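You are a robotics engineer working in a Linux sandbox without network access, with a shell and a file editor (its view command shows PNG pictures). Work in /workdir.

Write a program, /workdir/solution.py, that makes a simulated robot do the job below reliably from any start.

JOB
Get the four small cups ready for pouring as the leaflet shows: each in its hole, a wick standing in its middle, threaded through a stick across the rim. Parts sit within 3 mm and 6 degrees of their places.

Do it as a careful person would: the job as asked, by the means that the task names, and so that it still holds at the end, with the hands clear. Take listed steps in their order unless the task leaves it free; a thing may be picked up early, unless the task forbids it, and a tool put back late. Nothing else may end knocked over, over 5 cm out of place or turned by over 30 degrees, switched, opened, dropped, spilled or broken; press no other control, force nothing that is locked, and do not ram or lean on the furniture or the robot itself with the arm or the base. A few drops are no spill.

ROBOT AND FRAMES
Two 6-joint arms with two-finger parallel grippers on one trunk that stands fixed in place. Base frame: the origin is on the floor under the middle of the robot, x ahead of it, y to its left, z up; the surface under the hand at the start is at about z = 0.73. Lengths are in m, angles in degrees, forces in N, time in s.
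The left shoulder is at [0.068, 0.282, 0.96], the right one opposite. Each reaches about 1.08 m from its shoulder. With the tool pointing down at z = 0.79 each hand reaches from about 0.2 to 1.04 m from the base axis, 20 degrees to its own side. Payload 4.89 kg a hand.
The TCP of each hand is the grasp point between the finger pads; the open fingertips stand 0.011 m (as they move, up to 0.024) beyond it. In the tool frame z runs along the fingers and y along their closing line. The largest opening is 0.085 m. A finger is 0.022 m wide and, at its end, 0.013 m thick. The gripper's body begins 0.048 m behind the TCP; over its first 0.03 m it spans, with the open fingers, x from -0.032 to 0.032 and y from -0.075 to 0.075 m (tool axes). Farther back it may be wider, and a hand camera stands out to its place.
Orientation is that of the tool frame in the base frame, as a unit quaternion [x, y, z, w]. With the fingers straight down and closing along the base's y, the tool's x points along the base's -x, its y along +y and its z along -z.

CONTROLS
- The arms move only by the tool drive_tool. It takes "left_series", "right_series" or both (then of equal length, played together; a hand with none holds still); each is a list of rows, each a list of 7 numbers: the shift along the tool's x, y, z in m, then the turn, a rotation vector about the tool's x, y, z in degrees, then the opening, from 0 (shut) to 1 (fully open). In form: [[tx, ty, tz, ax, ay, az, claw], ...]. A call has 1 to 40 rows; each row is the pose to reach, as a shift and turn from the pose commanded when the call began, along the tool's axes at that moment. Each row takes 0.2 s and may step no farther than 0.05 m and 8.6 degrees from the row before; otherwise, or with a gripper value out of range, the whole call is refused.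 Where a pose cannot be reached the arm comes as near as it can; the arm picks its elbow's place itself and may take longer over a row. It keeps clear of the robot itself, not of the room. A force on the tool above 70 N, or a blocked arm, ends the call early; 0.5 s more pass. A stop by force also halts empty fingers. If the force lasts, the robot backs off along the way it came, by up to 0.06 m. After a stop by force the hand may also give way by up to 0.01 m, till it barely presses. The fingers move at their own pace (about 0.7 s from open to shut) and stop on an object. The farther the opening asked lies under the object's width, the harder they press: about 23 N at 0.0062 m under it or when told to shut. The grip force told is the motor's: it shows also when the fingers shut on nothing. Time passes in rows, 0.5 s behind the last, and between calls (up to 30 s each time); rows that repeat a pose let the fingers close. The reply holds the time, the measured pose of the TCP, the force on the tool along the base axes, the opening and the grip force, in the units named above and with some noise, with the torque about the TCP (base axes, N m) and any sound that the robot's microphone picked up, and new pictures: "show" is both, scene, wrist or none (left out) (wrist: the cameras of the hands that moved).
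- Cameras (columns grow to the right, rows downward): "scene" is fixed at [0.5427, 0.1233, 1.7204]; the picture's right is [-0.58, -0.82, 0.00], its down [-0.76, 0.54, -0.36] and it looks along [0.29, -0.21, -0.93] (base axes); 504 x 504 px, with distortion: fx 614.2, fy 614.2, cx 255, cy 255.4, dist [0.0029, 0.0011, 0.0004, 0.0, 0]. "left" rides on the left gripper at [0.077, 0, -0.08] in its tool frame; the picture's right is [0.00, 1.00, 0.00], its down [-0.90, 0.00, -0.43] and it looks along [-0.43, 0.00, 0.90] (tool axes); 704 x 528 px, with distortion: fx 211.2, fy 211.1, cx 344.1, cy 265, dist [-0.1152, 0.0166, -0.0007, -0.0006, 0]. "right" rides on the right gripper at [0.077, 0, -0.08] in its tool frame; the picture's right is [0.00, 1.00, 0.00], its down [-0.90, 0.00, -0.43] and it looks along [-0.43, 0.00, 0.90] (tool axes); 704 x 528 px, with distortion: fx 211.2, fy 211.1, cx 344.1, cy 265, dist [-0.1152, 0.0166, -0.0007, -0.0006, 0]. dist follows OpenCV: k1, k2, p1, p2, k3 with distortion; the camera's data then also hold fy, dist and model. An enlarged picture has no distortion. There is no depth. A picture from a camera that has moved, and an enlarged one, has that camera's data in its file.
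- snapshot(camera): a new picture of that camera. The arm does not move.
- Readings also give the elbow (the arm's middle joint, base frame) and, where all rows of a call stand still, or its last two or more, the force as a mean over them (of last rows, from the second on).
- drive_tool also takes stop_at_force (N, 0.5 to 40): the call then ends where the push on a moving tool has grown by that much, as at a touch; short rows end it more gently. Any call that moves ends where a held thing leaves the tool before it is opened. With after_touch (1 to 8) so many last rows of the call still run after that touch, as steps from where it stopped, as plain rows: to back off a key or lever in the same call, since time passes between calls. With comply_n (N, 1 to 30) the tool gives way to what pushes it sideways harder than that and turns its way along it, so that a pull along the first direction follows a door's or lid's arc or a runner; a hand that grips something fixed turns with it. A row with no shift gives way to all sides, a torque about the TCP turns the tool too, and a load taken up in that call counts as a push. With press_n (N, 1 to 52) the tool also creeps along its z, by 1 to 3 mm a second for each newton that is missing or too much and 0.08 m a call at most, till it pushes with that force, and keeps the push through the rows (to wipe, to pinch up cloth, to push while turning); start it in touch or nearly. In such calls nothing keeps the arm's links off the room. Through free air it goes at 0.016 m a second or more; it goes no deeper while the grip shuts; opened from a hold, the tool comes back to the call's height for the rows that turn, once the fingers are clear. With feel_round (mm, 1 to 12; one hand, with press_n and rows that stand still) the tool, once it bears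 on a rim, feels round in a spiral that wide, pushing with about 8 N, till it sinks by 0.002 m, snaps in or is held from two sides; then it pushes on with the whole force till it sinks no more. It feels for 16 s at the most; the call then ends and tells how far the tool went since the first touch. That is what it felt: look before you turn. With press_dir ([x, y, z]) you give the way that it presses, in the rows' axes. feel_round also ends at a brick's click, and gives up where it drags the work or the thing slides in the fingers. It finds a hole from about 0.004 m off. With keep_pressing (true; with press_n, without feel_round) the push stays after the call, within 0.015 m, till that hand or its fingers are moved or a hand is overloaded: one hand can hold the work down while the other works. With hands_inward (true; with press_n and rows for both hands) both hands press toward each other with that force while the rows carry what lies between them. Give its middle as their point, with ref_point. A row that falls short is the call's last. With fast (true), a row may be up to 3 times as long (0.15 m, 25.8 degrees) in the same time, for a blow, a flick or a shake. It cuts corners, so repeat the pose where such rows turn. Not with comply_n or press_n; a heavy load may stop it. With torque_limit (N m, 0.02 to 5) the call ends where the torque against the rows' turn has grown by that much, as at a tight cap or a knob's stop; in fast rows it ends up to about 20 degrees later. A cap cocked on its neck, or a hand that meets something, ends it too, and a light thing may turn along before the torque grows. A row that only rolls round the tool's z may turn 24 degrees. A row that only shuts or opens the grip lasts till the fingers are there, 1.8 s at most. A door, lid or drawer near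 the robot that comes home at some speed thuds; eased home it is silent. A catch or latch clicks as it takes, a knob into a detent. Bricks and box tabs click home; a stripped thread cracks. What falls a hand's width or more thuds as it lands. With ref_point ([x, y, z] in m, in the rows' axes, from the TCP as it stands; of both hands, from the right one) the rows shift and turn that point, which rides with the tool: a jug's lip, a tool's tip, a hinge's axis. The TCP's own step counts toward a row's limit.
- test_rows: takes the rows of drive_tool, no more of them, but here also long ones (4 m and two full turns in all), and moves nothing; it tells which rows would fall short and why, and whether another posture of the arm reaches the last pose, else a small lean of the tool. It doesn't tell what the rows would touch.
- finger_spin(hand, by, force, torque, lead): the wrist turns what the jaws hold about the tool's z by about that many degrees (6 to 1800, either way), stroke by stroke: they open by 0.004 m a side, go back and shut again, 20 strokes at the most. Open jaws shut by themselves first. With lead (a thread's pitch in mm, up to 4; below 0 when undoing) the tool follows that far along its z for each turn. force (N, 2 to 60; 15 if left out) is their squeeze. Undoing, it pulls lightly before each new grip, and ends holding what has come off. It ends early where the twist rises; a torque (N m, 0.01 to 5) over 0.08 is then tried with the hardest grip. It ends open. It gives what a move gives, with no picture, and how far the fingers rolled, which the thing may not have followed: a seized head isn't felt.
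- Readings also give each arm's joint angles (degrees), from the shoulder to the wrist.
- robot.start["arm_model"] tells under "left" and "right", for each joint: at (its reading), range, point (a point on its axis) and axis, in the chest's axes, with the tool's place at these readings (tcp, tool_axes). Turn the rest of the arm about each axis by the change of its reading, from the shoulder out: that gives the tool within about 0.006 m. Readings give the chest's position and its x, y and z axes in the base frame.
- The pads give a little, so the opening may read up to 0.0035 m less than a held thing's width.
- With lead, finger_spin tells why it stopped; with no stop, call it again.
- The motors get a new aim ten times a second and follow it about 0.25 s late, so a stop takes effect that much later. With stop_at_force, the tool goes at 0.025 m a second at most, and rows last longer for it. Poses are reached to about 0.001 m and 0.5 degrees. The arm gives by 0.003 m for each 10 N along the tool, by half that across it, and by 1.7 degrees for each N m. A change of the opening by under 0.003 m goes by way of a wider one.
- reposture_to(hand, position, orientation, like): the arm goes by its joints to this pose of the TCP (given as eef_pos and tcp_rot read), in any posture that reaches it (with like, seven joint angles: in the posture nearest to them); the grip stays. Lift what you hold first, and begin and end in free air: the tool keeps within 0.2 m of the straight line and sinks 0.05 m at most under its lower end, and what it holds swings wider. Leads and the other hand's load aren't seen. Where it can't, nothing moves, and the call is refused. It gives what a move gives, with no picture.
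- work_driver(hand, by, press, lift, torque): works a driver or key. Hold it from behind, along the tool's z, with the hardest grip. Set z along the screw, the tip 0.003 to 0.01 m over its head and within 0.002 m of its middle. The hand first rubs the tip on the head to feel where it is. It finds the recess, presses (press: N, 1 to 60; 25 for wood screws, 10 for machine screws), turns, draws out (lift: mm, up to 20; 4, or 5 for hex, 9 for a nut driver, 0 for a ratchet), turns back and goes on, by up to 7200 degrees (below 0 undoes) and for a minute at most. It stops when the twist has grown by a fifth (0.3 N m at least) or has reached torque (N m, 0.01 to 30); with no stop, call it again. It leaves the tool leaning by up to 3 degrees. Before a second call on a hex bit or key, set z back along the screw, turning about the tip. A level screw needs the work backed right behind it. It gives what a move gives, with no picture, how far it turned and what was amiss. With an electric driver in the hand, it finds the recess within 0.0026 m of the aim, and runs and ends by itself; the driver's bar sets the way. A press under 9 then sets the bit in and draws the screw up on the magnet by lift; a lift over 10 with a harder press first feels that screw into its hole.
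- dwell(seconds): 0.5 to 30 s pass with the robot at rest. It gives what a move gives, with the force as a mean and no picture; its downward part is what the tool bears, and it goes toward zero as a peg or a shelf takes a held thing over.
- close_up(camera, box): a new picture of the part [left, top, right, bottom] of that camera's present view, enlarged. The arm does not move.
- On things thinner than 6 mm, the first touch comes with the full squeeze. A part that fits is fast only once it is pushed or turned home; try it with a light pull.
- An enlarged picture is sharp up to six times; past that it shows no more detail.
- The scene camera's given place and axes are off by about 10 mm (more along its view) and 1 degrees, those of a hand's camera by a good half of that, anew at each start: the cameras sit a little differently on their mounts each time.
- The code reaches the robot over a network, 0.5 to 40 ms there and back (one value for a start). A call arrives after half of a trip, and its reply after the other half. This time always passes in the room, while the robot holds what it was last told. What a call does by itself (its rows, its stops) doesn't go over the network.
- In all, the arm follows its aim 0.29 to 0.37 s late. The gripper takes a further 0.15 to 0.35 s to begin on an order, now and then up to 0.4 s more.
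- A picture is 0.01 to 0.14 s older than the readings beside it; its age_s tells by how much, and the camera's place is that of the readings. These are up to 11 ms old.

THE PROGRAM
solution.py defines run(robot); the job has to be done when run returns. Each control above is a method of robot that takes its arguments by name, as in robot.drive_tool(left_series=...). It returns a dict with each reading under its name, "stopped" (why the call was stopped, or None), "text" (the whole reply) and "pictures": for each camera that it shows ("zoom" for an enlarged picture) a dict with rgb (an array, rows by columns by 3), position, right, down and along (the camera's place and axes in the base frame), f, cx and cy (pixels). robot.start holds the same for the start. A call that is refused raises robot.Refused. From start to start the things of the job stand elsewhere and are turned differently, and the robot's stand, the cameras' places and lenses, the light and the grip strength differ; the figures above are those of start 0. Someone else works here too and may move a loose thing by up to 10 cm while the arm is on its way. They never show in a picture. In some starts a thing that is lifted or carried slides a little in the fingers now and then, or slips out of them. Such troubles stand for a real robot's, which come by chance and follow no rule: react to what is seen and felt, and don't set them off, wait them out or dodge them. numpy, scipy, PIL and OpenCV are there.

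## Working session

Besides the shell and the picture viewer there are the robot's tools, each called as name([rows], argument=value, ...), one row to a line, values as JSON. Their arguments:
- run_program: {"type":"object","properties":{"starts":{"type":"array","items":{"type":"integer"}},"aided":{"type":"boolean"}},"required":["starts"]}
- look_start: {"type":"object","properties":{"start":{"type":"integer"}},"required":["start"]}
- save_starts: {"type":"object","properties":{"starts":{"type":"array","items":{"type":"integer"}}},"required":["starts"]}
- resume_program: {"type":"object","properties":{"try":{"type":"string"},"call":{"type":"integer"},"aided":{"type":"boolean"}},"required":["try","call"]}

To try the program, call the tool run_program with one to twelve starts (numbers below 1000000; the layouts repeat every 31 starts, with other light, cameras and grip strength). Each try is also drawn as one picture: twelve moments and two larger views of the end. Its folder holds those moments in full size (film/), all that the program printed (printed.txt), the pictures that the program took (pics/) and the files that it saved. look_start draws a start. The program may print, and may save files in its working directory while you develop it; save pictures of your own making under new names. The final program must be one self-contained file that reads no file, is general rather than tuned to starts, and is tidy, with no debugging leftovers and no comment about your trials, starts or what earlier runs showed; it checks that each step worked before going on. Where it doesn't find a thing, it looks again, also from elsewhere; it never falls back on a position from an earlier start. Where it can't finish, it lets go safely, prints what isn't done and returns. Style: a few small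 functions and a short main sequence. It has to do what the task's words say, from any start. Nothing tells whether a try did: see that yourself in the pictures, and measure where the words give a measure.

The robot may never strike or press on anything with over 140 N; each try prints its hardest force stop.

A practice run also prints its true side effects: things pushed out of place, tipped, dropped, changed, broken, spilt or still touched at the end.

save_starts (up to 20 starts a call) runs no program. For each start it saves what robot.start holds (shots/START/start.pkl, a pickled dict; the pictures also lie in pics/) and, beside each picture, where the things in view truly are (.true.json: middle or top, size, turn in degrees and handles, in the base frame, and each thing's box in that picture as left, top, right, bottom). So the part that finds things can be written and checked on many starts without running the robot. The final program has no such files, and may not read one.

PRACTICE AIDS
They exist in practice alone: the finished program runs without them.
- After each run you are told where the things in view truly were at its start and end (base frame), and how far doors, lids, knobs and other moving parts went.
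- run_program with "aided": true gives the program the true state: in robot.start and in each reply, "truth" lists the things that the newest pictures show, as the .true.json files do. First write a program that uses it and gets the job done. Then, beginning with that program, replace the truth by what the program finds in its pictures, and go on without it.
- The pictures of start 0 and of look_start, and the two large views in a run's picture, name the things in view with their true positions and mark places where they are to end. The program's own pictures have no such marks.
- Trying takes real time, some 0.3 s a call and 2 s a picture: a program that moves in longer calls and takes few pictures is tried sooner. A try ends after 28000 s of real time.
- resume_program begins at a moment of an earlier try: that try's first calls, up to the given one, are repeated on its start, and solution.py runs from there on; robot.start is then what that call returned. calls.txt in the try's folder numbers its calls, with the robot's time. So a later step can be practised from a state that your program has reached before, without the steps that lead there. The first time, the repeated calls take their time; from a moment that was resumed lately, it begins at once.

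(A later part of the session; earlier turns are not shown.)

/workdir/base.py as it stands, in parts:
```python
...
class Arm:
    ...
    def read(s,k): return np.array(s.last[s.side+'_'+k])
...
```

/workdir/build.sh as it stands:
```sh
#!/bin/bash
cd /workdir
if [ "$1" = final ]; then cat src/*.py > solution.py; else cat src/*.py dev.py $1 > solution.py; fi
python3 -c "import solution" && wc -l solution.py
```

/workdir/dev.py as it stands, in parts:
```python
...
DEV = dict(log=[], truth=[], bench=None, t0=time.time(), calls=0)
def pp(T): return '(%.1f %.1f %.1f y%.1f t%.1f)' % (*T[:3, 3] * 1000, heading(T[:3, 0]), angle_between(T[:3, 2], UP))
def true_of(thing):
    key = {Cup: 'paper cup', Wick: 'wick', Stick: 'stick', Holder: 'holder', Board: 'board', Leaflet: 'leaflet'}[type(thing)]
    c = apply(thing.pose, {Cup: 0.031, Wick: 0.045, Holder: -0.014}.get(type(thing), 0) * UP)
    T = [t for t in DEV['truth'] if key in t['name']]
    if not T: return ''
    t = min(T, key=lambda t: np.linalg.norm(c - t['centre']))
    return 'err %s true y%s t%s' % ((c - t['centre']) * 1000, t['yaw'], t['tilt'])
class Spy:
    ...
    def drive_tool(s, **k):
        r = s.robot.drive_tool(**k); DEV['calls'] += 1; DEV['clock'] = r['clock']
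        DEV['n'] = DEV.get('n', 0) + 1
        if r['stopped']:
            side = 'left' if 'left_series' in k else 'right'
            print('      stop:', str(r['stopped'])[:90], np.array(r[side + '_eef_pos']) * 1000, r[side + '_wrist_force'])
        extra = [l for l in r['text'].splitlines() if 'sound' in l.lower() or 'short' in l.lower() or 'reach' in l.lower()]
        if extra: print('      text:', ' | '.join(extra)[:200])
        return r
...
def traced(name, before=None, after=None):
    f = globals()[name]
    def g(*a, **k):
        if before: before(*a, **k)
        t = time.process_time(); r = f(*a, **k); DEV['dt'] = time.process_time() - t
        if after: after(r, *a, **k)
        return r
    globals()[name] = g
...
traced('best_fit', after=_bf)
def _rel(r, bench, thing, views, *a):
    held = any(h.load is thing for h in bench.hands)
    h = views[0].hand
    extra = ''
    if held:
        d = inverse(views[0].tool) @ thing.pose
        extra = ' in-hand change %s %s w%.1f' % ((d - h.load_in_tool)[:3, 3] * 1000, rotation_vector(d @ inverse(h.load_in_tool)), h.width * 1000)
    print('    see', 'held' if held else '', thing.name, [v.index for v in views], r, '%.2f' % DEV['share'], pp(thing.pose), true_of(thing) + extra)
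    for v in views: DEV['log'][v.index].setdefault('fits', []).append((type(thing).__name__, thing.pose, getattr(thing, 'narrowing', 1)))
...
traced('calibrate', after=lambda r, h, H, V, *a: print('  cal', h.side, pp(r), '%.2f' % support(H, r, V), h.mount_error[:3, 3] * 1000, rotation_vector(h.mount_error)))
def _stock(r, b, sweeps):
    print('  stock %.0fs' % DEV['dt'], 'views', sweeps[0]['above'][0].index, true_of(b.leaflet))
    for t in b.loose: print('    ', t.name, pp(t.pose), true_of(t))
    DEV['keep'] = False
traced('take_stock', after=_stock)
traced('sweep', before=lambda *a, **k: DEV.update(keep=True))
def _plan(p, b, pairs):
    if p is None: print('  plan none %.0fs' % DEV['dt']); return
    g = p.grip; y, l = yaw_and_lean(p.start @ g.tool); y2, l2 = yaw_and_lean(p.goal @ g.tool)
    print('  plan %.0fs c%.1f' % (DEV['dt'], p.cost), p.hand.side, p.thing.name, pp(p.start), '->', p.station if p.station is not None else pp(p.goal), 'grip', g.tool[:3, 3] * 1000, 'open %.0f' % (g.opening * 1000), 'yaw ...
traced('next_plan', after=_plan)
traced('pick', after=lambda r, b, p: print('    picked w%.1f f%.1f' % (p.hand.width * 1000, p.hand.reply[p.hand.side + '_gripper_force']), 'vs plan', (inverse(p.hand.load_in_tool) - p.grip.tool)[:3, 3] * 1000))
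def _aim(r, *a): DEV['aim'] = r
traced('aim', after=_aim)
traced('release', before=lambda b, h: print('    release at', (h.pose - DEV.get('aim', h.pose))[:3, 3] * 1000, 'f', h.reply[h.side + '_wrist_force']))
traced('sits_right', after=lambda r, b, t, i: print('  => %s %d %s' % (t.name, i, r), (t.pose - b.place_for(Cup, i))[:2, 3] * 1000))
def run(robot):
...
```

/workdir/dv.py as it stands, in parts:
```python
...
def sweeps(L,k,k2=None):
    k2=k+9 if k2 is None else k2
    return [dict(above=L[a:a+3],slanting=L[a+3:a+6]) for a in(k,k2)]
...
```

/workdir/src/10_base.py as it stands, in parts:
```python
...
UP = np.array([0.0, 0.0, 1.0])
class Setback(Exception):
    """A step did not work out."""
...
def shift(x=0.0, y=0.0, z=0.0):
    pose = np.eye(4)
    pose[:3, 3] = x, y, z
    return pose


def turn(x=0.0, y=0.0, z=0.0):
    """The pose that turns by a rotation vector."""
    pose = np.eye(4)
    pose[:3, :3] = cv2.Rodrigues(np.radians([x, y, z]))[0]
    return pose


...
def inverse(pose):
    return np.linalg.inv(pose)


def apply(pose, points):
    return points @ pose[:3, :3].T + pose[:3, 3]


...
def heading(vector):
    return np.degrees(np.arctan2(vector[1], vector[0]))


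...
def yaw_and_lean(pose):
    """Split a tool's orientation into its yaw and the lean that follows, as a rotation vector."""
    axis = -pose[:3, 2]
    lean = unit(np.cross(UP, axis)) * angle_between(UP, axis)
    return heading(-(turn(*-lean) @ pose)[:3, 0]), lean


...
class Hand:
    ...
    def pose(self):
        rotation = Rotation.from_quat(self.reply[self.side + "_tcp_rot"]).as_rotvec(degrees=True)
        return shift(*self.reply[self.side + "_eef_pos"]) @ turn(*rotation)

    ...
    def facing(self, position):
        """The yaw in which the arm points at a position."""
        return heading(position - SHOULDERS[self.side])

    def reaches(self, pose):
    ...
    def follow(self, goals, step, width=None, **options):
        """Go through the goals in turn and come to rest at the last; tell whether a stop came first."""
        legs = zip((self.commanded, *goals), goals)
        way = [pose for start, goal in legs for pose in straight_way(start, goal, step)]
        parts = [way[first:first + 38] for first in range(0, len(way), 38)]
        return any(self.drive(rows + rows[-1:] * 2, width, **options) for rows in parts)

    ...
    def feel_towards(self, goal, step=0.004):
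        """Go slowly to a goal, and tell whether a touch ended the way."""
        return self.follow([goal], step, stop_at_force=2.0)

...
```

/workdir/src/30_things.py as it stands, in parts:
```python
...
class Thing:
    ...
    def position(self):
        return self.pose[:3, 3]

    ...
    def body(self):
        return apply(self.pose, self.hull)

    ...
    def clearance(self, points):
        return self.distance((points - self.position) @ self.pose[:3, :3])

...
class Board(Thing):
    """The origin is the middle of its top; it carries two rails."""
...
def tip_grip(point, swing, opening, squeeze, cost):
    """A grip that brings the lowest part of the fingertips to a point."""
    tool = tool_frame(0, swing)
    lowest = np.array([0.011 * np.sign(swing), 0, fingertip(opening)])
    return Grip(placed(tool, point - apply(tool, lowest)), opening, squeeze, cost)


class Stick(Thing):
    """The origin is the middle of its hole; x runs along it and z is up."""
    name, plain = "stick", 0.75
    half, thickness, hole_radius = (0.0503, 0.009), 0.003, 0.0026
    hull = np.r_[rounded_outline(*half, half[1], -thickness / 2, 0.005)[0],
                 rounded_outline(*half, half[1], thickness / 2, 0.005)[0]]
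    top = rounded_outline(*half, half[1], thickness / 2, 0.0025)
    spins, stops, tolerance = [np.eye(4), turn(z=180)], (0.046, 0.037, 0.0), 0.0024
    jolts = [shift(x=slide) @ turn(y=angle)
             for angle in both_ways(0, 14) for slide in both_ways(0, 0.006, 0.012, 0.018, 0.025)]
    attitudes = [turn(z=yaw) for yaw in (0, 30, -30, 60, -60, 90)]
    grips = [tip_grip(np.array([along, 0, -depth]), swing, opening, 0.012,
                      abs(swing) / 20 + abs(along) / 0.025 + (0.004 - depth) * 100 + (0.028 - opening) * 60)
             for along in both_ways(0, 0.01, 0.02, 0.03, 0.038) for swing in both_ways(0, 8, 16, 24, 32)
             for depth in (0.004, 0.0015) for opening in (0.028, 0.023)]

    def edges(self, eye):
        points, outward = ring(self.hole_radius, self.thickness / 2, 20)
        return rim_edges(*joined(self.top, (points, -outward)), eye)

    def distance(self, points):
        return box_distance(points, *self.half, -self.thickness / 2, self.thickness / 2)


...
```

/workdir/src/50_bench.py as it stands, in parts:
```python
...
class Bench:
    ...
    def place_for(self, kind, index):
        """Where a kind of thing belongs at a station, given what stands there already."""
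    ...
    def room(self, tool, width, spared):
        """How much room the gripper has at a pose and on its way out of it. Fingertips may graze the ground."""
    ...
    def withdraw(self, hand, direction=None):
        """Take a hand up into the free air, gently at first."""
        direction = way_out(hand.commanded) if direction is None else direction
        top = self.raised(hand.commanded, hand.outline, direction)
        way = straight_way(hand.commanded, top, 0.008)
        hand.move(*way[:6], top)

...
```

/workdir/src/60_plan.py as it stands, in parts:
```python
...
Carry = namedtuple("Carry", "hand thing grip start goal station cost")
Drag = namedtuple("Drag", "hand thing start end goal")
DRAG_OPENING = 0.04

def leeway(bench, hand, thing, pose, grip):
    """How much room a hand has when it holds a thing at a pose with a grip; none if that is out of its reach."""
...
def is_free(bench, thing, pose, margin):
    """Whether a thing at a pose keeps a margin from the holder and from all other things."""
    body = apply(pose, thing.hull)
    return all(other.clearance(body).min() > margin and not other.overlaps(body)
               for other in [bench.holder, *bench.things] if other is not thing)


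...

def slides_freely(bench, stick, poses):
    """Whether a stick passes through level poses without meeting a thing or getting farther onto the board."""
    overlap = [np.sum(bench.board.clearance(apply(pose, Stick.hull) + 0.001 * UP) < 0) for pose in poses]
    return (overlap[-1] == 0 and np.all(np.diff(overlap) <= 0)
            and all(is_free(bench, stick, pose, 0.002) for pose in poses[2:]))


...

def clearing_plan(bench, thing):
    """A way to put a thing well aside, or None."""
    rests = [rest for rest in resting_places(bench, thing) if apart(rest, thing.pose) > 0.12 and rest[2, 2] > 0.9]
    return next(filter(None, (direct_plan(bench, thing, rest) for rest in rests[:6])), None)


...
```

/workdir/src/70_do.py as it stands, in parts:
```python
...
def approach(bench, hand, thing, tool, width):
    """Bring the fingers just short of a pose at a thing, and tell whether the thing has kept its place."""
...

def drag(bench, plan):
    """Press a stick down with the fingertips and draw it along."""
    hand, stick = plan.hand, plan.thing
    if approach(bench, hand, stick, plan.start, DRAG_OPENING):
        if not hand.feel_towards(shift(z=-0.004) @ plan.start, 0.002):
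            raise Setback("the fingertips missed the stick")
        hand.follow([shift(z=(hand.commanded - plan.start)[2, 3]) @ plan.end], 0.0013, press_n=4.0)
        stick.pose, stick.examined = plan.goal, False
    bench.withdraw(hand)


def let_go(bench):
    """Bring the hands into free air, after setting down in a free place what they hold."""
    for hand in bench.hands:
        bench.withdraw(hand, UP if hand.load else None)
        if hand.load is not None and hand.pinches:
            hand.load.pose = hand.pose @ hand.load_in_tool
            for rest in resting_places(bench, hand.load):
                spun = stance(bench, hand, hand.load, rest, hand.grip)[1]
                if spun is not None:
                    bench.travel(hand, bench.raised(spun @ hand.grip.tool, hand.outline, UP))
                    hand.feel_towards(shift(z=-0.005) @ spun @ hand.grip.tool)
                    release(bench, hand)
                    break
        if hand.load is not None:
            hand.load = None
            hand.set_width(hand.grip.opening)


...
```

```bash
cd /workdir && python3 - <<'E'
s=open('src/60_plan.py').read()
a=s.index('def slides_freely');b=s.index('def clearing_plan')
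s=s[:a]+'''def slide(bench, stick, length, twist, angle):
    """The poses of a stick that is drawn flat along the ground and off the board's edge, or None if it is blocked."""
    level = min(bench.table, bench.board.position[2], key=lambda z: abs(z - stick.body[:, 2].min()))
    flat = shift(*stick.position[:2], level + Stick.thickness / 2) @ turn(z=heading(stick.pose[:3, 0]))
    poses = [flat @ shift(*length * part * turn(z=angle)[:3, 0]) @ turn(z=twist * part) for part in np.linspace(0, 1, 7)]
    overlaps = [np.sum(bench.board.clearance(apply(pose, Stick.hull) + 0.001 * UP) < 0) for pose in poses]
    if overlaps[-1] or np.any(np.diff(overlaps) > 0) or not all(is_free(bench, stick, at, 0.002) for at in poses[2:]):
        return None
    return [shift(z=Board.height * (overlap > 0)) @ pose for pose, overlap in zip(poses, overlaps)]


def drag_plan(bench, stick):
    """A way to draw a stick aside under the fingertips to where it lies flat and can be gripped, or None."""
    easy_grips = [grip for grip in stick.grips if grip.cost < 2.5][::2]
    for motion in itertools.product((0.025, 0.045, 0.07), (0, 30, -30), (90, -90, 45, -45, 135, -135, 0, 180)):
        poses = slide(bench, stick, *motion)
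        if poses and any(leeway(bench, hand, stick, poses[-1] @ spin, grip) > 0.003
                         for grip, hand, spin in itertools.product(easy_grips, bench.hands, stick.spins)):
            for press, hand, spin in itertools.product(stick.presses, bench.hands[::-1], stick.spins):
                tools = [pose @ spin @ turn(z=90) @ press.tool for pose in poses]
                if abs(yaw_and_lean(tools[0])[0] - hand.facing(stick.position)) < 100 and all(
                        hand.reaches(tool) and bench.room(tool, press.opening, [stick]) > 0.0015 for tool in tools):
                    start = shift(z=(poses[-1] - poses[0])[2, 3]) @ tools[0]
                    return Drag(hand, stick, press, start, tools[-1], poses[-1])
    return None


'''+s[b:]
s=s.replace('"hand thing start end goal")\nDRAG_OPENING = 0.04','"hand thing grip start end goal")')
open('src/60_plan.py','w').write(s)
s=open('src/30_things.py').read()
s=s.replace('''             for depth in (0.004, 0.0015) for opening in (0.028, 0.023)]
''','''             for depth in (0.004, 0.0015) for opening in (0.028, 0.023)]
    presses = [tip_grip(np.array([across, 0, 0.0015]), swing, 0.04, 0.04, 0)
               for swing in both_ways(0, 12, 24) for across in both_ways(0, 0.003, 0.006)]
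''')
open('src/30_things.py','w').write(s)
s=open('src/70_do.py').read()
a=s.index('def drag(');b=s.index('def let_go')
s=s[:a]+'''def drag(bench, plan):
    """Press a stick down with the fingertips and draw it along."""
    hand, stick = plan.hand, plan.thing
    if approach(bench, hand, stick, plan.start, plan.grip.opening):
        if not hand.feel_towards(shift(z=-0.004) @ plan.start, 0.002):
            raise Setback("the fingertips missed the stick")
        end = shift(z=(hand.commanded - plan.start)[2, 3]) @ plan.end
        hand.follow([end], 0.0013, press_n=4.0, press_dir=(-hand.commanded[2, :3]).tolist())
        stick.pose, stick.examined = plan.goal, False
    bench.withdraw(hand)


'''+s[b:]
open('src/70_do.py','w').write(s)
E
(python3 tp.py 0 1 4 8 11 > /tmp/a.txt 2>&1 & python3 tp.py 19 20 29 30 > /tmp/b.txt 2>&1; wait; cat /tmp/a.txt /tmp/b.txt | cut -c1-330)
```

```text
0 [4, 4, 4] 1s Cr0:1.0 Cl1:0.9 Cr3:0.2 Cl2:0.9 Wl3:0.9 Wl2:0.5 Wl1:0.5 Wl0:0.4 Sr0:2.4 Sr1:3.0 Sr2:3.1 DRAG(r t33 [  0. -25.] 0) Sr3:1.4
1 [4, 4, 4] 7s Cr1:0.7 Cl0:0.8 Cr2:0.6 Cr3:0.6 Wl3:0.9 Wl2:0.6 Wl1:0.5 Wl0:0.4 Sr0:1.8 Sr1:1.2 Sr2:1.7 DRAG(r t0 [ -1. -25.] 0) Sr3:1.4
4 [4, 4, 4] 1s Cr2:1.0 Cl3:1.2 Cr1:0.5 Cl0:1.0 Wl3:0.9 Wl2:0.5 Wl1:0.5 Wl0:0.4 Sl0:1.8 Sr1:1.7 Sr2:2.4 DRAG(r t37 [ 17. -18.] 0) Sr3:3.5
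8 [4, 4, 4] 7s Cr3:0.6 Cl0:0.7 Cr1:0.6 Cl2:0.6 Wl3:0.5 Wl2:0.5 Wl1:0.4 Wl0:0.4 Sr0:1.3 Sl1:3.1 Sr2:2.9 DRAG(r t18 [24. -7.] 0) Sr3:2.1
11 [4, 4, 4] 3s Cr1:0.7 Cl0:1.2 Cr3:0.2 Cr2:1.0 Wr3:0.9 Wl2:1.0 Wl1:0.5 Wl0:0.9 Sr0:2.1 Sr1:1.9 Sr2:2.2 DRAG(r t0 [24.  5.] 30) Sr3:3.0
19 [4, 4, 4] 8s Cr1:0.6 Cl2:0.9 Cr3:1.4 Cr0:0.6 Wl3:0.9 Wl2:0.6 Wl1:0.5 Wl0:0.4 Sr0:1.6 Sr1:1.4 Sr2:1.6 DRAG(r t0 [-25.  -1.] 0) Sr3:3.2
20 [4, 4, 4] 10s Cr3:0.6 Cl2:0.9 Cr1:0.9 Cr0:0.9 Wr3:0.9 Wl2:1.0 Wl1:0.5 Wl0:0.9 Sr0:1.8 Sr1:1.8 Sr2:1.9 DRAG(r t0 [-70.  -4.] 0) Sr3:2.5
29 [4, 4, 4] 1s Cr1:0.6 Cl0:0.8 Cr2:0.6 Cr3:1.4 Wr3:0.5 Wl2:0.5 Wl1:0.5 Wl0:0.4 Sr0:2.2 Sr1:2.5 Sr2:2.6 DRAG(r t32 [ 20. -15.] 0) Sr3:1.7
30 [4, 4, 4] 19s Cl1:1.0 Cl3:0.6 Cr2:0.9 Cl0:1.0 Wl3:0.5 Wl2:0.5 Wl1:0.5 Wl0:0.4 Sr0:2.6 Sr1:2.7 Sr2:2.4 DRAG(r t0 [-24.   7.] 30) Sr3:3.3
```

```bash
cd /workdir && python3 - <<'E'
s=open('dev.py').read()
a=s.index("def _stock(");b=s.index("def _aim(")
s=s[:a]+'''def _stock(r, b, sweeps):
    print('  stock %.0fs' % DEV['dt'], 'views', sweeps[0]['above'][0].index, 'call', DEV['calls'])
    for t in b.loose: print('    ', t.name, pp(t.pose), true_of(t))
    DEV['keep'] = False
traced('take_stock', after=_stock)
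traced('sweep', before=lambda *a, **k: DEV.update(keep=True))
def _plan(p, b, kind):
    if p is None: print('  plan none %.0fs' % DEV['dt']); return
    if not p.thing.examined: return
    g = p.grip
    if isinstance(p, Drag): print('  DRAG', p.hand.side, pp(p.thing.pose), '->', pp(p.goal), yaw_and_lean(p.start), 'call', DEV['calls']); return
    y, l = yaw_and_lean(p.start @ g.tool); y2, l2 = yaw_and_lean(p.goal @ g.tool)
    print('  plan %.0fs c%.1f' % (DEV['dt'], p.cost), p.hand.side, p.thing.name, '->', p.station if p.station is not None else pp(p.goal), 'grip', g.tool[:3, 3] * 1000, 'open %.0f' % (g.opening * 1000), 'yaw/lean %.0f %.0f -> %.0f %.0f' % (y, np.linalg.norm(l), y2, np.linalg.norm(l2)), 'call', DEV['calls'])
traced('next_plan', after=_plan)
traced('pick', after=lambda r, b, p: print('    picked w%.1f f%.1f' % (p.hand.width * 1000, p.hand.reply[p.hand.side + '_gripper_force']), 'vs plan', (inverse(p.hand.load_in_tool) - p.grip.tool)[:3, 3] * 1000) if r else print('    MOVED before the pick'))
'''+s[b:]
s=s.replace("def _rel(r, bench, thing, views, *a):","def _rel(r, bench, thing, views, *a, **k):")
s=s.replace("traced('sits_right', after=lambda r, b, t, i: print('  => %s %d %s' % (t.name, i, r), (t.pose - b.place_for(Cup, i))[:2, 3] * 1000))","traced('sits_right', after=lambda r, b, t, i, tol: print('  => %s %d %s' % (t.name, i, r), (t.middle - b.place_for(Cup, i)[:3, 3])[:2] * 1000, 'new' if tol < 0.0027 else 'old'))")
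s=s.replace("        if r['stopped']:\n","        if r['stopped'] and 'changed by as much' not in str(r['stopped']):\n")
s=s.replace("        extra = [l","        if r['stopped']: DEV['touch'] = DEV['calls']\n        extra = [l")
s=s.replace("'f', h.reply[h.side + '_wrist_force']))","'touch' if DEV.get('touch') == DEV['calls'] else 'no touch', 'call', DEV['calls']))")
open('dev.py','w').write(s)
E
./build.sh
```

```text
1556 solution.py
```

run_program(starts=[0,22,17,19], aided=true)

```text
start 0: the program ran to its end; ended at 1636 s after 868 calls; force stops 0; side effects: none; picture: runs/011_start0/film.png
truly, at the start (base frame, m): small paper cup middle [0.895, -0.046, 0.77], turned 0.0 degrees; long wick middle [0.77, 0.245, 0.784], turned 0.0 degrees; drilled craft stick middle [0.705, -0.357, 0.732], turned 101.0 degrees; small paper cup middle [0.895, 0.12, 0.77], turned 40.0 degrees; long wick middle [0.813, 0.197, 0.784], turned 0.0 degrees; drilled craft stick middle [0.803, -0.332, 0.736], turned 0.0 degrees; small paper cup middle [0.895, -0.129, 0.77], turned 80.0 degrees; long wick middle [0.856, 0.245, 0.784], turned 0.0 degrees; drilled craft stick middle [0.999, -0.315, 0.732], turned -118.0 degrees; small paper cup middle [0.895, 0.037, 0.77], turned 120.0 degrees; long wick middle [0.899, 0.197, 0.784], turned 0.0 degrees; drilled craft stick middle [0.958, -0.215, 0.738], turned -39.0 degrees; polka dot cup holder middle [0.787, -0.005, 0.753], turned -90.0 degrees
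truly, at the end (base frame, m): small paper cup middle [0.786, 0.119, 0.778], turned 1.0 degrees; long wick middle [0.787, -0.047, 0.797], turned -11.0 degrees; drilled craft stick middle [0.787, 0.119, 0.811], turned 180.0 degrees; small paper cup middle [0.786, 0.036, 0.778], turned 42.0 degrees; long wick middle [0.786, 0.036, 0.797], turned -11.0 degrees; drilled craft stick middle [0.787, -0.13, 0.811], turned 0.0 degrees; small paper cup middle [0.786, -0.047, 0.778], turned 107.0 degrees; long wick middle [0.786, 0.119, 0.797], turned 3.0 degrees; drilled craft stick middle [0.788, -0.046, 0.811], turned 180.0 degrees; small paper cup middle [0.787, -0.129, 0.778], turned 107.0 degrees; long wick middle [0.787, -0.131, 0.797], turned -11.0 degrees; drilled craft stick middle [0.785, 0.035, 0.811], turned 0.0 degrees
1 -0.2 -0.3] true y-90.0 t0
    see  orange cup [287, 288] True 0.70 (786.0 119.3 747.1 y30.0 t0.1) err [-0.   0.2  0.1] true y1.0 t0
  => orange cup 0 True [-1.1 -0.1] old
    see  wick [287, 288] True 0.74 (785.8 119.2 751.0 y-15.1 t0.3) err [ 0. -0. -1.] true y3.0 t0
  => wick 0 True [-1.1 -0.3] old
    see  stick [287, 288] True 0.78 (786.1 118.7 810.4 y0.0 t2.2) err [-0.9 -0.3 -0.6] true y180.0 t0
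  => stick 0 True [-0.1 -0.6] old
    see  holder [289, 290] True 0.75 (787.3 -5.0 766.7 y0.0 t0.0) err [ 0.3  0.  -0.3] true y-90.0 t0
    see  green cup [289, 290] True 0.70 (786.1 36.7 747.1 y-30.4 t0.9) err [0.2 0.2 0.1] true y42.0 t0
  => green cup 1 True [-1.1 -0.3] old
    see  wick [289, 290] True 0.71 (785.6 35.8 751.4 y-30.0 t0.2) err [-0.3 -0.  -0.6] true y-11.0 t0
  => wick 1 True [-1.6 -0.6] old
    see  stick [289, 290] True 0.75 (784.6 35.4 810.6 y-0.2 t2.3) err [-0.4  0.4 -0.4] true y0.0 t0
  => stick 1 True [-1.7 -1.1] old
    see  holder [291, 292] True 0.74 (787.0 -4.8 766.7 y0.0 t0.0) err [-0.   0.2 -0.3] true y-90.0 t0
    see  blue cup [291, 292] True 0.58 (785.9 -46.8 747.3 y-29.6 t0.2) err [0.  0.2 0.3] true y107.0 t0
  => blue cup 2 True [-1.  -0.5] old
    see  wick [291, 292] True 0.44 (786.8 -47.4 748.3 y-30.1 t0.5) err [-0.4 -0.  -3.7] true y-11.0 t0
  => wick 2 False [-0.4 -0.8] new
    see  holder [293, 294] True 0.77 (787.1 -5.0 766.7 y-0.0 t0.0) err [ 0.1  0.  -0.3] true y-90.0 t0
    see  yellow cup [293, 294] True 0.51 (787.1 -131.6 745.9 y-45.0 t2.7) err [ 0.6 -1.2 -1.1] true y107.0 t0
  => yellow cup 3 True [ 0.5 -0.7] old
  plan 0s c1.1 left wick -> 2 grip [ 0.  0. 90.] open 18 yaw/lean -30 0 -> -30 0 call 847
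    see  wick [295] True 0.53 (771.5 -37.8 750.4 y-31.7 t13.6) err [-6.3  3.8 -2.8] true y-11.0 t0
    MOVED before the pick
    see  wick [296, 297] True 0.50 (786.7 -46.6 749.7 y-31.6 t0.2) err [-0.5  0.3 -2.3] true y-11.0 t0
  plan 0s c0.9 left wick -> 2 grip [ 0.  0. 90.] open 18 yaw/lean -32 0 -> -30 0 call 855
    see  wick [298] True 0.53 (759.8 -30.7 756.7 y-31.2 t25.0) err [-11.    6.5   0.5] true y-11.0 t0
    MOVED before the pick
    see  wick [299, 300] False 0.26 (598.6 -382.3 738.9 y0.0 t0.0) err [-188.4 -251.3  -13.1] true y-11.0 t0
Giving up: the wick is not where it was.
Not done: the wick at the blue cup's hole.
Not done: the stick at the blue cup's hole.
Not done: the wick at the yellow cup's hole.
Not done: the stick at the yellow cup's hole.
real 2622 cpu 341 clock 1636 calls 868 pictures 301

start 22: the program ran to its end; ended at 1096 s after 538 calls; force stops 0; side effects: none; picture: runs/011_start22/film.png
truly, at the start (base frame, m): small paper cup middle [0.845, -0.046, 0.77], turned 0.0 degrees; long wick middle [0.72, 0.245, 0.784], turned 0.0 degrees; drilled craft stick middle [0.672, -0.24, 0.739], turned 162.0 degrees; small paper cup middle [0.845, 0.12, 0.77], turned 40.0 degrees; long wick middle [0.763, 0.197, 0.784], turned 0.0 degrees; drilled craft stick middle [0.913, -0.34, 0.737], turned -22.0 degrees; small paper cup middle [0.845, -0.129, 0.77], turned 80.0 degrees; long wick middle [0.806, 0.245, 0.784], turned 0.0 degrees; drilled craft stick middle [0.789, -0.351, 0.737], turned 78.0 degrees; small paper cup middle [0.845, 0.037, 0.77], turned 120.0 degrees; long wick middle [0.849, 0.197, 0.784], turned 0.0 degrees; drilled craft stick middle [0.927, -0.177, 0.732], turned -95.0 degrees; polka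 dot cup holder middle [0.737, -0.005, 0.753], turned -90.0 degrees
truly, at the end (base frame, m): small paper cup middle [0.842, 0.152, 0.77], turned 33.0 degrees; long wick middle [0.72, 0.245, 0.784], turned 0.0 degrees; drilled craft stick middle [0.672, -0.24, 0.739], turned 162.0 degrees; small paper cup middle [0.736, 0.038, 0.778], turned 42.0 degrees; long wick middle [0.763, 0.197, 0.784], turned 0.0 degrees; drilled craft stick middle [0.913, -0.34, 0.737], turned -22.0 degrees; small paper cup middle [0.736, -0.047, 0.778], turned 81.0 degrees; long wick middle [0.806, 0.245, 0.784], turned 0.0 degrees; drilled craft stick middle [0.789, -0.351, 0.737], turned 78.0 degrees; small paper cup middle [0.737, -0.129, 0.778], turned 107.0 degrees; long wick middle [0.849, 0.197, 0.784], turned 0.0 degrees; drilled craft stick middle [0.927, -0.177, 0.732], turned -95.0 degrees
 cup [191, 192] True 0.66 (736.5 -47.2 747.4 y29.5 t0.4) err [0.4 0.1 0.4] true y81.0 t0
  => blue cup 2 True [-0.4 -0.8] old
    see  holder [193, 194] True 0.73 (737.2 -4.7 767.3 y-0.1 t0.0) err [0.2 0.3 0.3] true y-90.0 t0
    see  yellow cup [193, 194] True 0.68 (737.3 -128.8 747.2 y-45.2 t0.1) err [0.4 0.2 0.2] true y107.0 t0
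  => yellow cup 3 True [0.4 0.4] old
    see  orange cup [195, 196] True 0.52 (836.8 150.0 738.1 y0.1 t5.2) err [-0.6  0.8 -1. ] true y35.0 t0
  plan 0s c1.2 left orange cup -> 0 grip [ 0.  0. 62.] open 73 yaw/lean -44 5 -> -30 0 call 499
    see  orange cup [197] True 0.46 (848.6 145.7 730.1 y-12.9 t4.8) err [ 6.  -3.7 -9. ] true y35.0 t0
    MOVED before the pick
    see  orange cup [198, 199] True 0.55 (837.7 148.6 737.0 y-12.4 t4.9) err [ 0.  -0.1 -2.1] true y35.0 t0
  plan 0s c1.2 left orange cup -> 0 grip [ 0.  0. 62.] open 73 yaw/lean -46 5 -> -30 0 call 506
    see  orange cup [200] True 0.43 (838.0 147.9 737.0 y33.8 t4.9) err [ 0.2 -0.6 -2.1] true y35.0 t0
    MOVED before the pick
    see  orange cup [201, 202] True 0.55 (837.3 148.4 737.3 y33.3 t5.2) err [-0.3 -0.1 -1.8] true y35.0 t0
  plan 0s c1.0 left orange cup -> 0 grip [ 0.  0. 62.] open 73 yaw/lean -56 5 -> -30 0 call 513
    see  orange cup [203] True 0.43 (838.1 147.6 737.3 y38.1 t5.2) err [ 0.3 -0.7 -1.8] true y35.0 t0
    MOVED before the pick
    see  orange cup [204, 205] True 0.53 (837.2 149.1 737.9 y37.7 t4.9) err [-0.5  0.4 -1.2] true y35.0 t0
  plan 0s c1.2 left orange cup -> 0 grip [ 0.  0. 62.] open 73 yaw/lean -46 5 -> -30 0 call 520
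    see  orange cup [206] True 0.44 (837.5 149.0 737.9 y22.4 t4.9) err [-0.1 -0.  -1.2] true y35.0 t0
    MOVED before the pick
    see  orange cup [207, 208] True 0.53 (837.8 148.7 737.1 y22.3 t4.8) err [ 0.1 -0.2 -2. ] true y35.0 t0
  plan 0s c1.1 left orange cup -> 0 grip [ 0.  0. 62.] open 73 yaw/lean -49 5 -> -30 0 call 527
    see  orange cup [209] True 0.44 (838.0 148.2 737.1 y29.0 t4.8) err [ 0.2 -0.6 -2. ] true y35.0 t0
Giving up: the fingers missed the orange cup.
Not done: the cup at the orange cup's hole.
Not done: the wick at the orange cup's hole.
Not done: the stick at the orange cup's hole.
Not done: the wick at the green cup's hole.
Not done: the stick at the green cup's hole.
Not done: the wick at the blue cup's hole.
Not done: the stick at the blue cup's hole.
Not done: the wick at the yellow cup's hole.
Not done: the stick at the yellow cup's hole.
real 1818 cpu 363 clock 1096 calls 538 pictures 210

start 17: the program ran to its end; ended at 974 s after 467 calls; force stops 0; side effects: none; picture: runs/011_start17/film.png
truly, at the start (base frame, m): small paper cup middle [0.895, -0.096, 0.77], turned 0.0 degrees; long wick middle [0.77, 0.195, 0.784], turned 0.0 degrees; drilled craft stick middle [0.762, -0.358, 0.74], turned -24.0 degrees; small paper cup middle [0.877, 0.063, 0.77], turned -5.0 degrees; long wick middle [0.813, 0.147, 0.784], turned 0.0 degrees; drilled craft stick middle [0.811, -0.31, 0.752], turned -90.0 degrees; small paper cup middle [0.939, -0.196, 0.77], turned -146.0 degrees; long wick middle [0.856, 0.195, 0.784], turned 0.0 degrees; drilled craft stick middle [0.909, -0.407, 0.737], turned -112.0 degrees; small paper cup middle [0.974, -0.063, 0.756], turned -68.0 degrees; long wick middle [0.899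, 0.147, 0.784], turned 0.0 degrees; drilled craft stick middle [0.984, -0.382, 0.732], turned 71.0 degrees; polka dot cup holder middle [0.787, -0.055, 0.753], turned -90.0 degrees; cup board middle [0.835, -0.07, 0.74], turned -90.0 degrees
truly, at the end (base frame, m): small paper cup middle [0.786, 0.069, 0.778], turned 14.0 degrees; long wick middle [0.77, 0.195, 0.784], turned 0.0 degrees; drilled craft stick middle [0.762, -0.358, 0.74], turned -24.0 degrees; small paper cup middle [0.786, -0.012, 0.778], turned -4.0 degrees; long wick middle [0.89, 0.02, 0.784], turned 3.0 degrees; drilled craft stick middle [0.811, -0.31, 0.752], turned -90.0 degrees; small paper cup middle [0.787, -0.095, 0.778], turned -82.0 degrees; long wick middle [0.856, 0.195, 0.784], turned 0.0 degrees; drilled craft stick middle [0.909, -0.407, 0.737], turned -112.0 degrees; small paper cup middle [0.786, -0.179, 0.778], turned -70.0 degrees; long wick middle [0.899, 0.147, 0.784], turned 0.0 degrees; drilled craft stick middle [0.984, -0.382, 0.732], turned 71.0 degrees
 0.72 (787.4 -54.7 767.9 y-0.1 t0.0) err [0.4 0.3 0.9] true y-90.0 t0
    see  yellow cup [158, 159] True 0.70 (786.4 -179.0 747.4 y-45.0 t0.2) err [ 0.4 -0.1  0.4] true y-70.0 t0
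  => yellow cup 3 True [-0.8  0.1] old
  stock 34s views 160 call 443
     wick (769.9 195.3 739.9 y-0.0 t0.0) err [-0.1  0.3  0.9] true y0.0 t0
     wick (889.7 20.3 739.9 y-0.0 t0.0) err [-0.3  0.3  0.9] true y3.0 t0
     stick (810.6 -310.0 753.4 y-89.8 t0.0) err [-0.4 -0.   1.4] true y-90.0 t0
     stick (908.8 -407.6 738.5 y68.4 t7.1) err [-0.2 -0.6  1.5] true y-112.0 t7
     stick (984.2 -382.9 732.4 y70.8 t0.0) err [ 0.2 -0.9  0.4] true y71.0 t0
     stick (761.5 -357.9 741.4 y-24.6 t0.0) err [-0.5  0.1  1.4] true y-24.0 t0
     wick (855.7 194.6 739.5 y-0.0 t0.2) err [-0.2 -0.4  0.5] true y0.0 t0
     wick (898.6 146.4 739.5 y-0.0 t0.2) err [-0.3 -0.4  0.5] true y0.0 t0
     wick (591.5 -437.9 739.9 y0.0 t0.4) err [-298.3 -458.2    0.9] true y3.0 t0
    see  holder [172, 173] True 0.85 (786.3 -55.0 767.9 y-0.1 t0.0) err [-0.7  0.   0.9] true y-90.0 t0
    see  orange cup [172, 173] True 0.71 (785.2 70.1 748.5 y29.8 t1.0) err [-0.7  0.6  1.5] true y14.0 t0
  => orange cup 0 True [-1.1  0.1] old
    see  holder [174, 175] True 0.77 (786.7 -55.1 767.9 y-0.1 t0.0) err [-0.3 -0.1  0.9] true y-90.0 t0
    see  green cup [174, 175] True 0.69 (786.5 -12.6 747.8 y-30.0 t0.6) err [ 0.3 -0.4  0.8] true y-4.0 t0
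  => green cup 1 True [-0.5  1.2] old
    see  holder [176, 177] True 0.81 (786.7 -54.9 767.9 y-0.0 t0.0) err [-0.3  0.1  0.9] true y-90.0 t0
    see  blue cup [176, 177] True 0.68 (786.8 -95.2 748.1 y45.3 t0.3) err [-0.1 -0.1  1.1] true y-82.0 t0
  => blue cup 2 True [0.2 1.3] old
    see  holder [178, 179] True 0.81 (786.7 -54.8 767.9 y0.0 t0.0) err [-0.3  0.2  0.9] true y-90.0 t0
    see  yellow cup [178, 179] True 0.66 (785.6 -178.6 748.4 y-45.0 t0.4) err [-0.2  0.4  1.4] true y-70.0 t0
  => yellow cup 3 True [-0.9  0.7] old
    see  wick [180, 181] False 0.35 (591.5 -437.9 739.9 y0.0 t0.0) err [-298.5 -457.9    0.9] true y3.0 t0
Giving up: the wick is not where it was.
Not done: the wick at the orange cup's hole.
Not done: the stick at the orange cup's hole.
Not done: the wick at the green cup's hole.
Not done: the stick at the green cup's hole.
Not done: the wick at the blue cup's hole.
Not done: the stick at the blue cup's hole.
Not done: the wick at the yellow cup's hole.
Not done: the stick at the yellow cup's hole.
real 1598 cpu 302 clock 974 calls 467 pictures 182

start 19: the program ran to its end; ended at 1172 s after 626 calls; force stops 0; side effects: none; picture: runs/011_start19/film.png
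truly, at the start (base frame, m): small paper cup middle [0.845, -0.096, 0.77], turned 0.0 degrees; long wick middle [0.72, 0.195, 0.784], turned 0.0 degrees; drilled craft stick middle [0.669, -0.422, 0.732], turned 155.0 degrees; small paper cup middle [0.845, 0.07, 0.77], turned 40.0 degrees; long wick middle [0.763, 0.147, 0.784], turned 0.0 degrees; drilled craft stick middle [0.898, -0.303, 0.739], turned -176.0 degrees; small paper cup middle [0.908, -0.223, 0.766], turned 66.0 degrees; long wick middle [0.806, 0.195, 0.784], turned 0.0 degrees; drilled craft stick middle [0.747, -0.309, 0.74], turned -178.0 degrees; small paper cup middle [0.845, -0.013, 0.77], turned 120.0 degrees; long wick middle [0.849, 0.147, 0.784], turned 0.0 degrees; drilled craft stick middle [0.885, -0.374, 0.74], turned 25.0 degrees; polka dot cup holder middle [0.737, -0.055, 0.753], turned -90.0 degrees; cup board middle [0.785, -0.07, 0.74], turned -90.0 degrees
truly, at the end (base frame, m): small paper cup middle [0.737, 0.069, 0.778], turned 2.0 degrees; long wick middle [0.737, 0.068, 0.797], turned -11.0 degrees; drilled craft stick middle [0.737, -0.013, 0.811], turned 180.0 degrees; small paper cup middle [0.737, -0.013, 0.778], turned 42.0 degrees; long wick middle [0.737, -0.093, 0.797], turned -14.0 degrees; drilled craft stick middle [0.738, -0.093, 0.811], turned -180.0 degrees; small paper cup middle [0.737, -0.095, 0.778], turned 83.0 degrees; long wick middle [0.736, -0.013, 0.797], turned -12.0 degrees; drilled craft stick middle [0.747, -0.309, 0.74], turned -178.0 degrees; small paper cup middle [0.736, -0.18, 0.778], turned 122.0 degrees; long wick middle [0.736, -0.18, 0.797], turned -27.0 degrees; drilled craft stick middle [0.736, 0.069, 0.811], turned 0.0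 degrees
 (737.4 -13.0 810.7 y-0.0 t2.8) err [ 0.4  0.  -0.3] true y180.0 t0
     wick (763.1 -111.4 762.1 y-30.2 t21.5) err [ 11.4 -10.9   7. ] true y-14.0 t0
     wick (542.7 -429.4 739.0 y-0.0 t0.4) err [-193.1 -249.2  -13. ] true y-27.0 t0
     wick (528.5 -621.8 730.2 y0.0 t0.1) err [-207.5 -441.8  -21.8] true y-27.0 t0
     wick (1075.5 -153.9 739.2 y0.0 t0.3) err [339.3  25.9 -12.8] true y-27.0 t0
    see  holder [211, 212] True 0.78 (736.9 -54.7 767.2 y-0.1 t0.0) err [-0.1  0.3  0.2] true y-90.0 t0
    see  orange cup [211, 212] True 0.72 (736.9 69.2 747.5 y29.8 t0.2) err [-0.1  0.1  0.5] true y2.0 t0
  => orange cup 0 True [-0.3 -0.7] old
    see  wick [211, 212] True 0.67 (736.3 68.6 752.7 y-30.2 t0.3) err [-0.5  0.6  0.7] true y-11.0 t0
  => wick 0 True [-0.8 -1.2] old
    see  stick [211, 212] True 0.74 (736.0 69.0 810.7 y-0.2 t1.9) err [-0.   0.  -0.3] true y0.0 t0
  => stick 0 True [-0.2 -0.8] old
    see  holder [213, 214] True 0.70 (737.1 -54.9 767.2 y-0.1 t0.0) err [0.1 0.1 0.2] true y-90.0 t0
    see  green cup [213, 214] True 0.72 (736.5 -12.3 746.7 y-30.2 t0.3) err [-0.3  0.6 -0.3] true y42.0 t0
  => green cup 1 True [-0.5  1. ] old
    see  wick [213, 214] True 0.74 (736.0 -13.2 751.4 y-30.2 t0.3) err [ 0.3 -0.1 -0.6] true y-12.0 t0
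  => wick 1 True [-0.9  0.2] old
    see  stick [213, 214] True 0.72 (736.6 -13.1 809.2 y-0.2 t6.8) err [-0.4 -0.1 -1.8] true y180.0 t0
  => stick 1 True [0.4 0.3] new
    see  holder [215, 216] True 0.72 (737.2 -54.5 767.2 y-0.1 t0.0) err [0.2 0.5 0.2] true y-90.0 t0
    see  blue cup [215, 216] True 0.57 (738.4 -94.2 746.8 y30.0 t1.2) err [ 0.9  0.4 -0.2] true y83.0 t0
  => blue cup 2 True [0.7 1.4] old
    see  wick [215, 216] False 0.34 (763.1 -111.4 762.1 y152.8 t21.5) err [ 11.4 -10.9   7. ] true y-14.0 t0
    see  holder [217, 218] True 0.75 (737.3 -54.7 767.2 y-0.0 t0.0) err [0.2 0.3 0.2] true y-90.0 t0
    see  yellow cup [217, 218] True 0.72 (736.3 -180.0 747.6 y30.1 t0.3) err [0.2 0.1 0.6] true y122.0 t0
  => yellow cup 3 True [-1.  -0.8] old
    see  wick [217, 218] True 0.66 (736.1 -180.0 749.9 y14.7 t0.3) err [ 0.   0.1 -2.1] true y-27.0 t0
  => wick 3 True [-1.2 -0.7] old
    see  wick [219, 220] False 0.38 (763.1 -111.4 762.1 y152.8 t21.5) err [ 11.4 -10.9   7. ] true y-14.0 t0
Giving up: the wick is not where it was.
Not done: the wick at the blue cup's hole.
Not done: the stick at the blue cup's hole.
Not done: the stick at the yellow cup's hole.
real 1912 cpu 262 clock 1172 calls 626 pictures 221
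```

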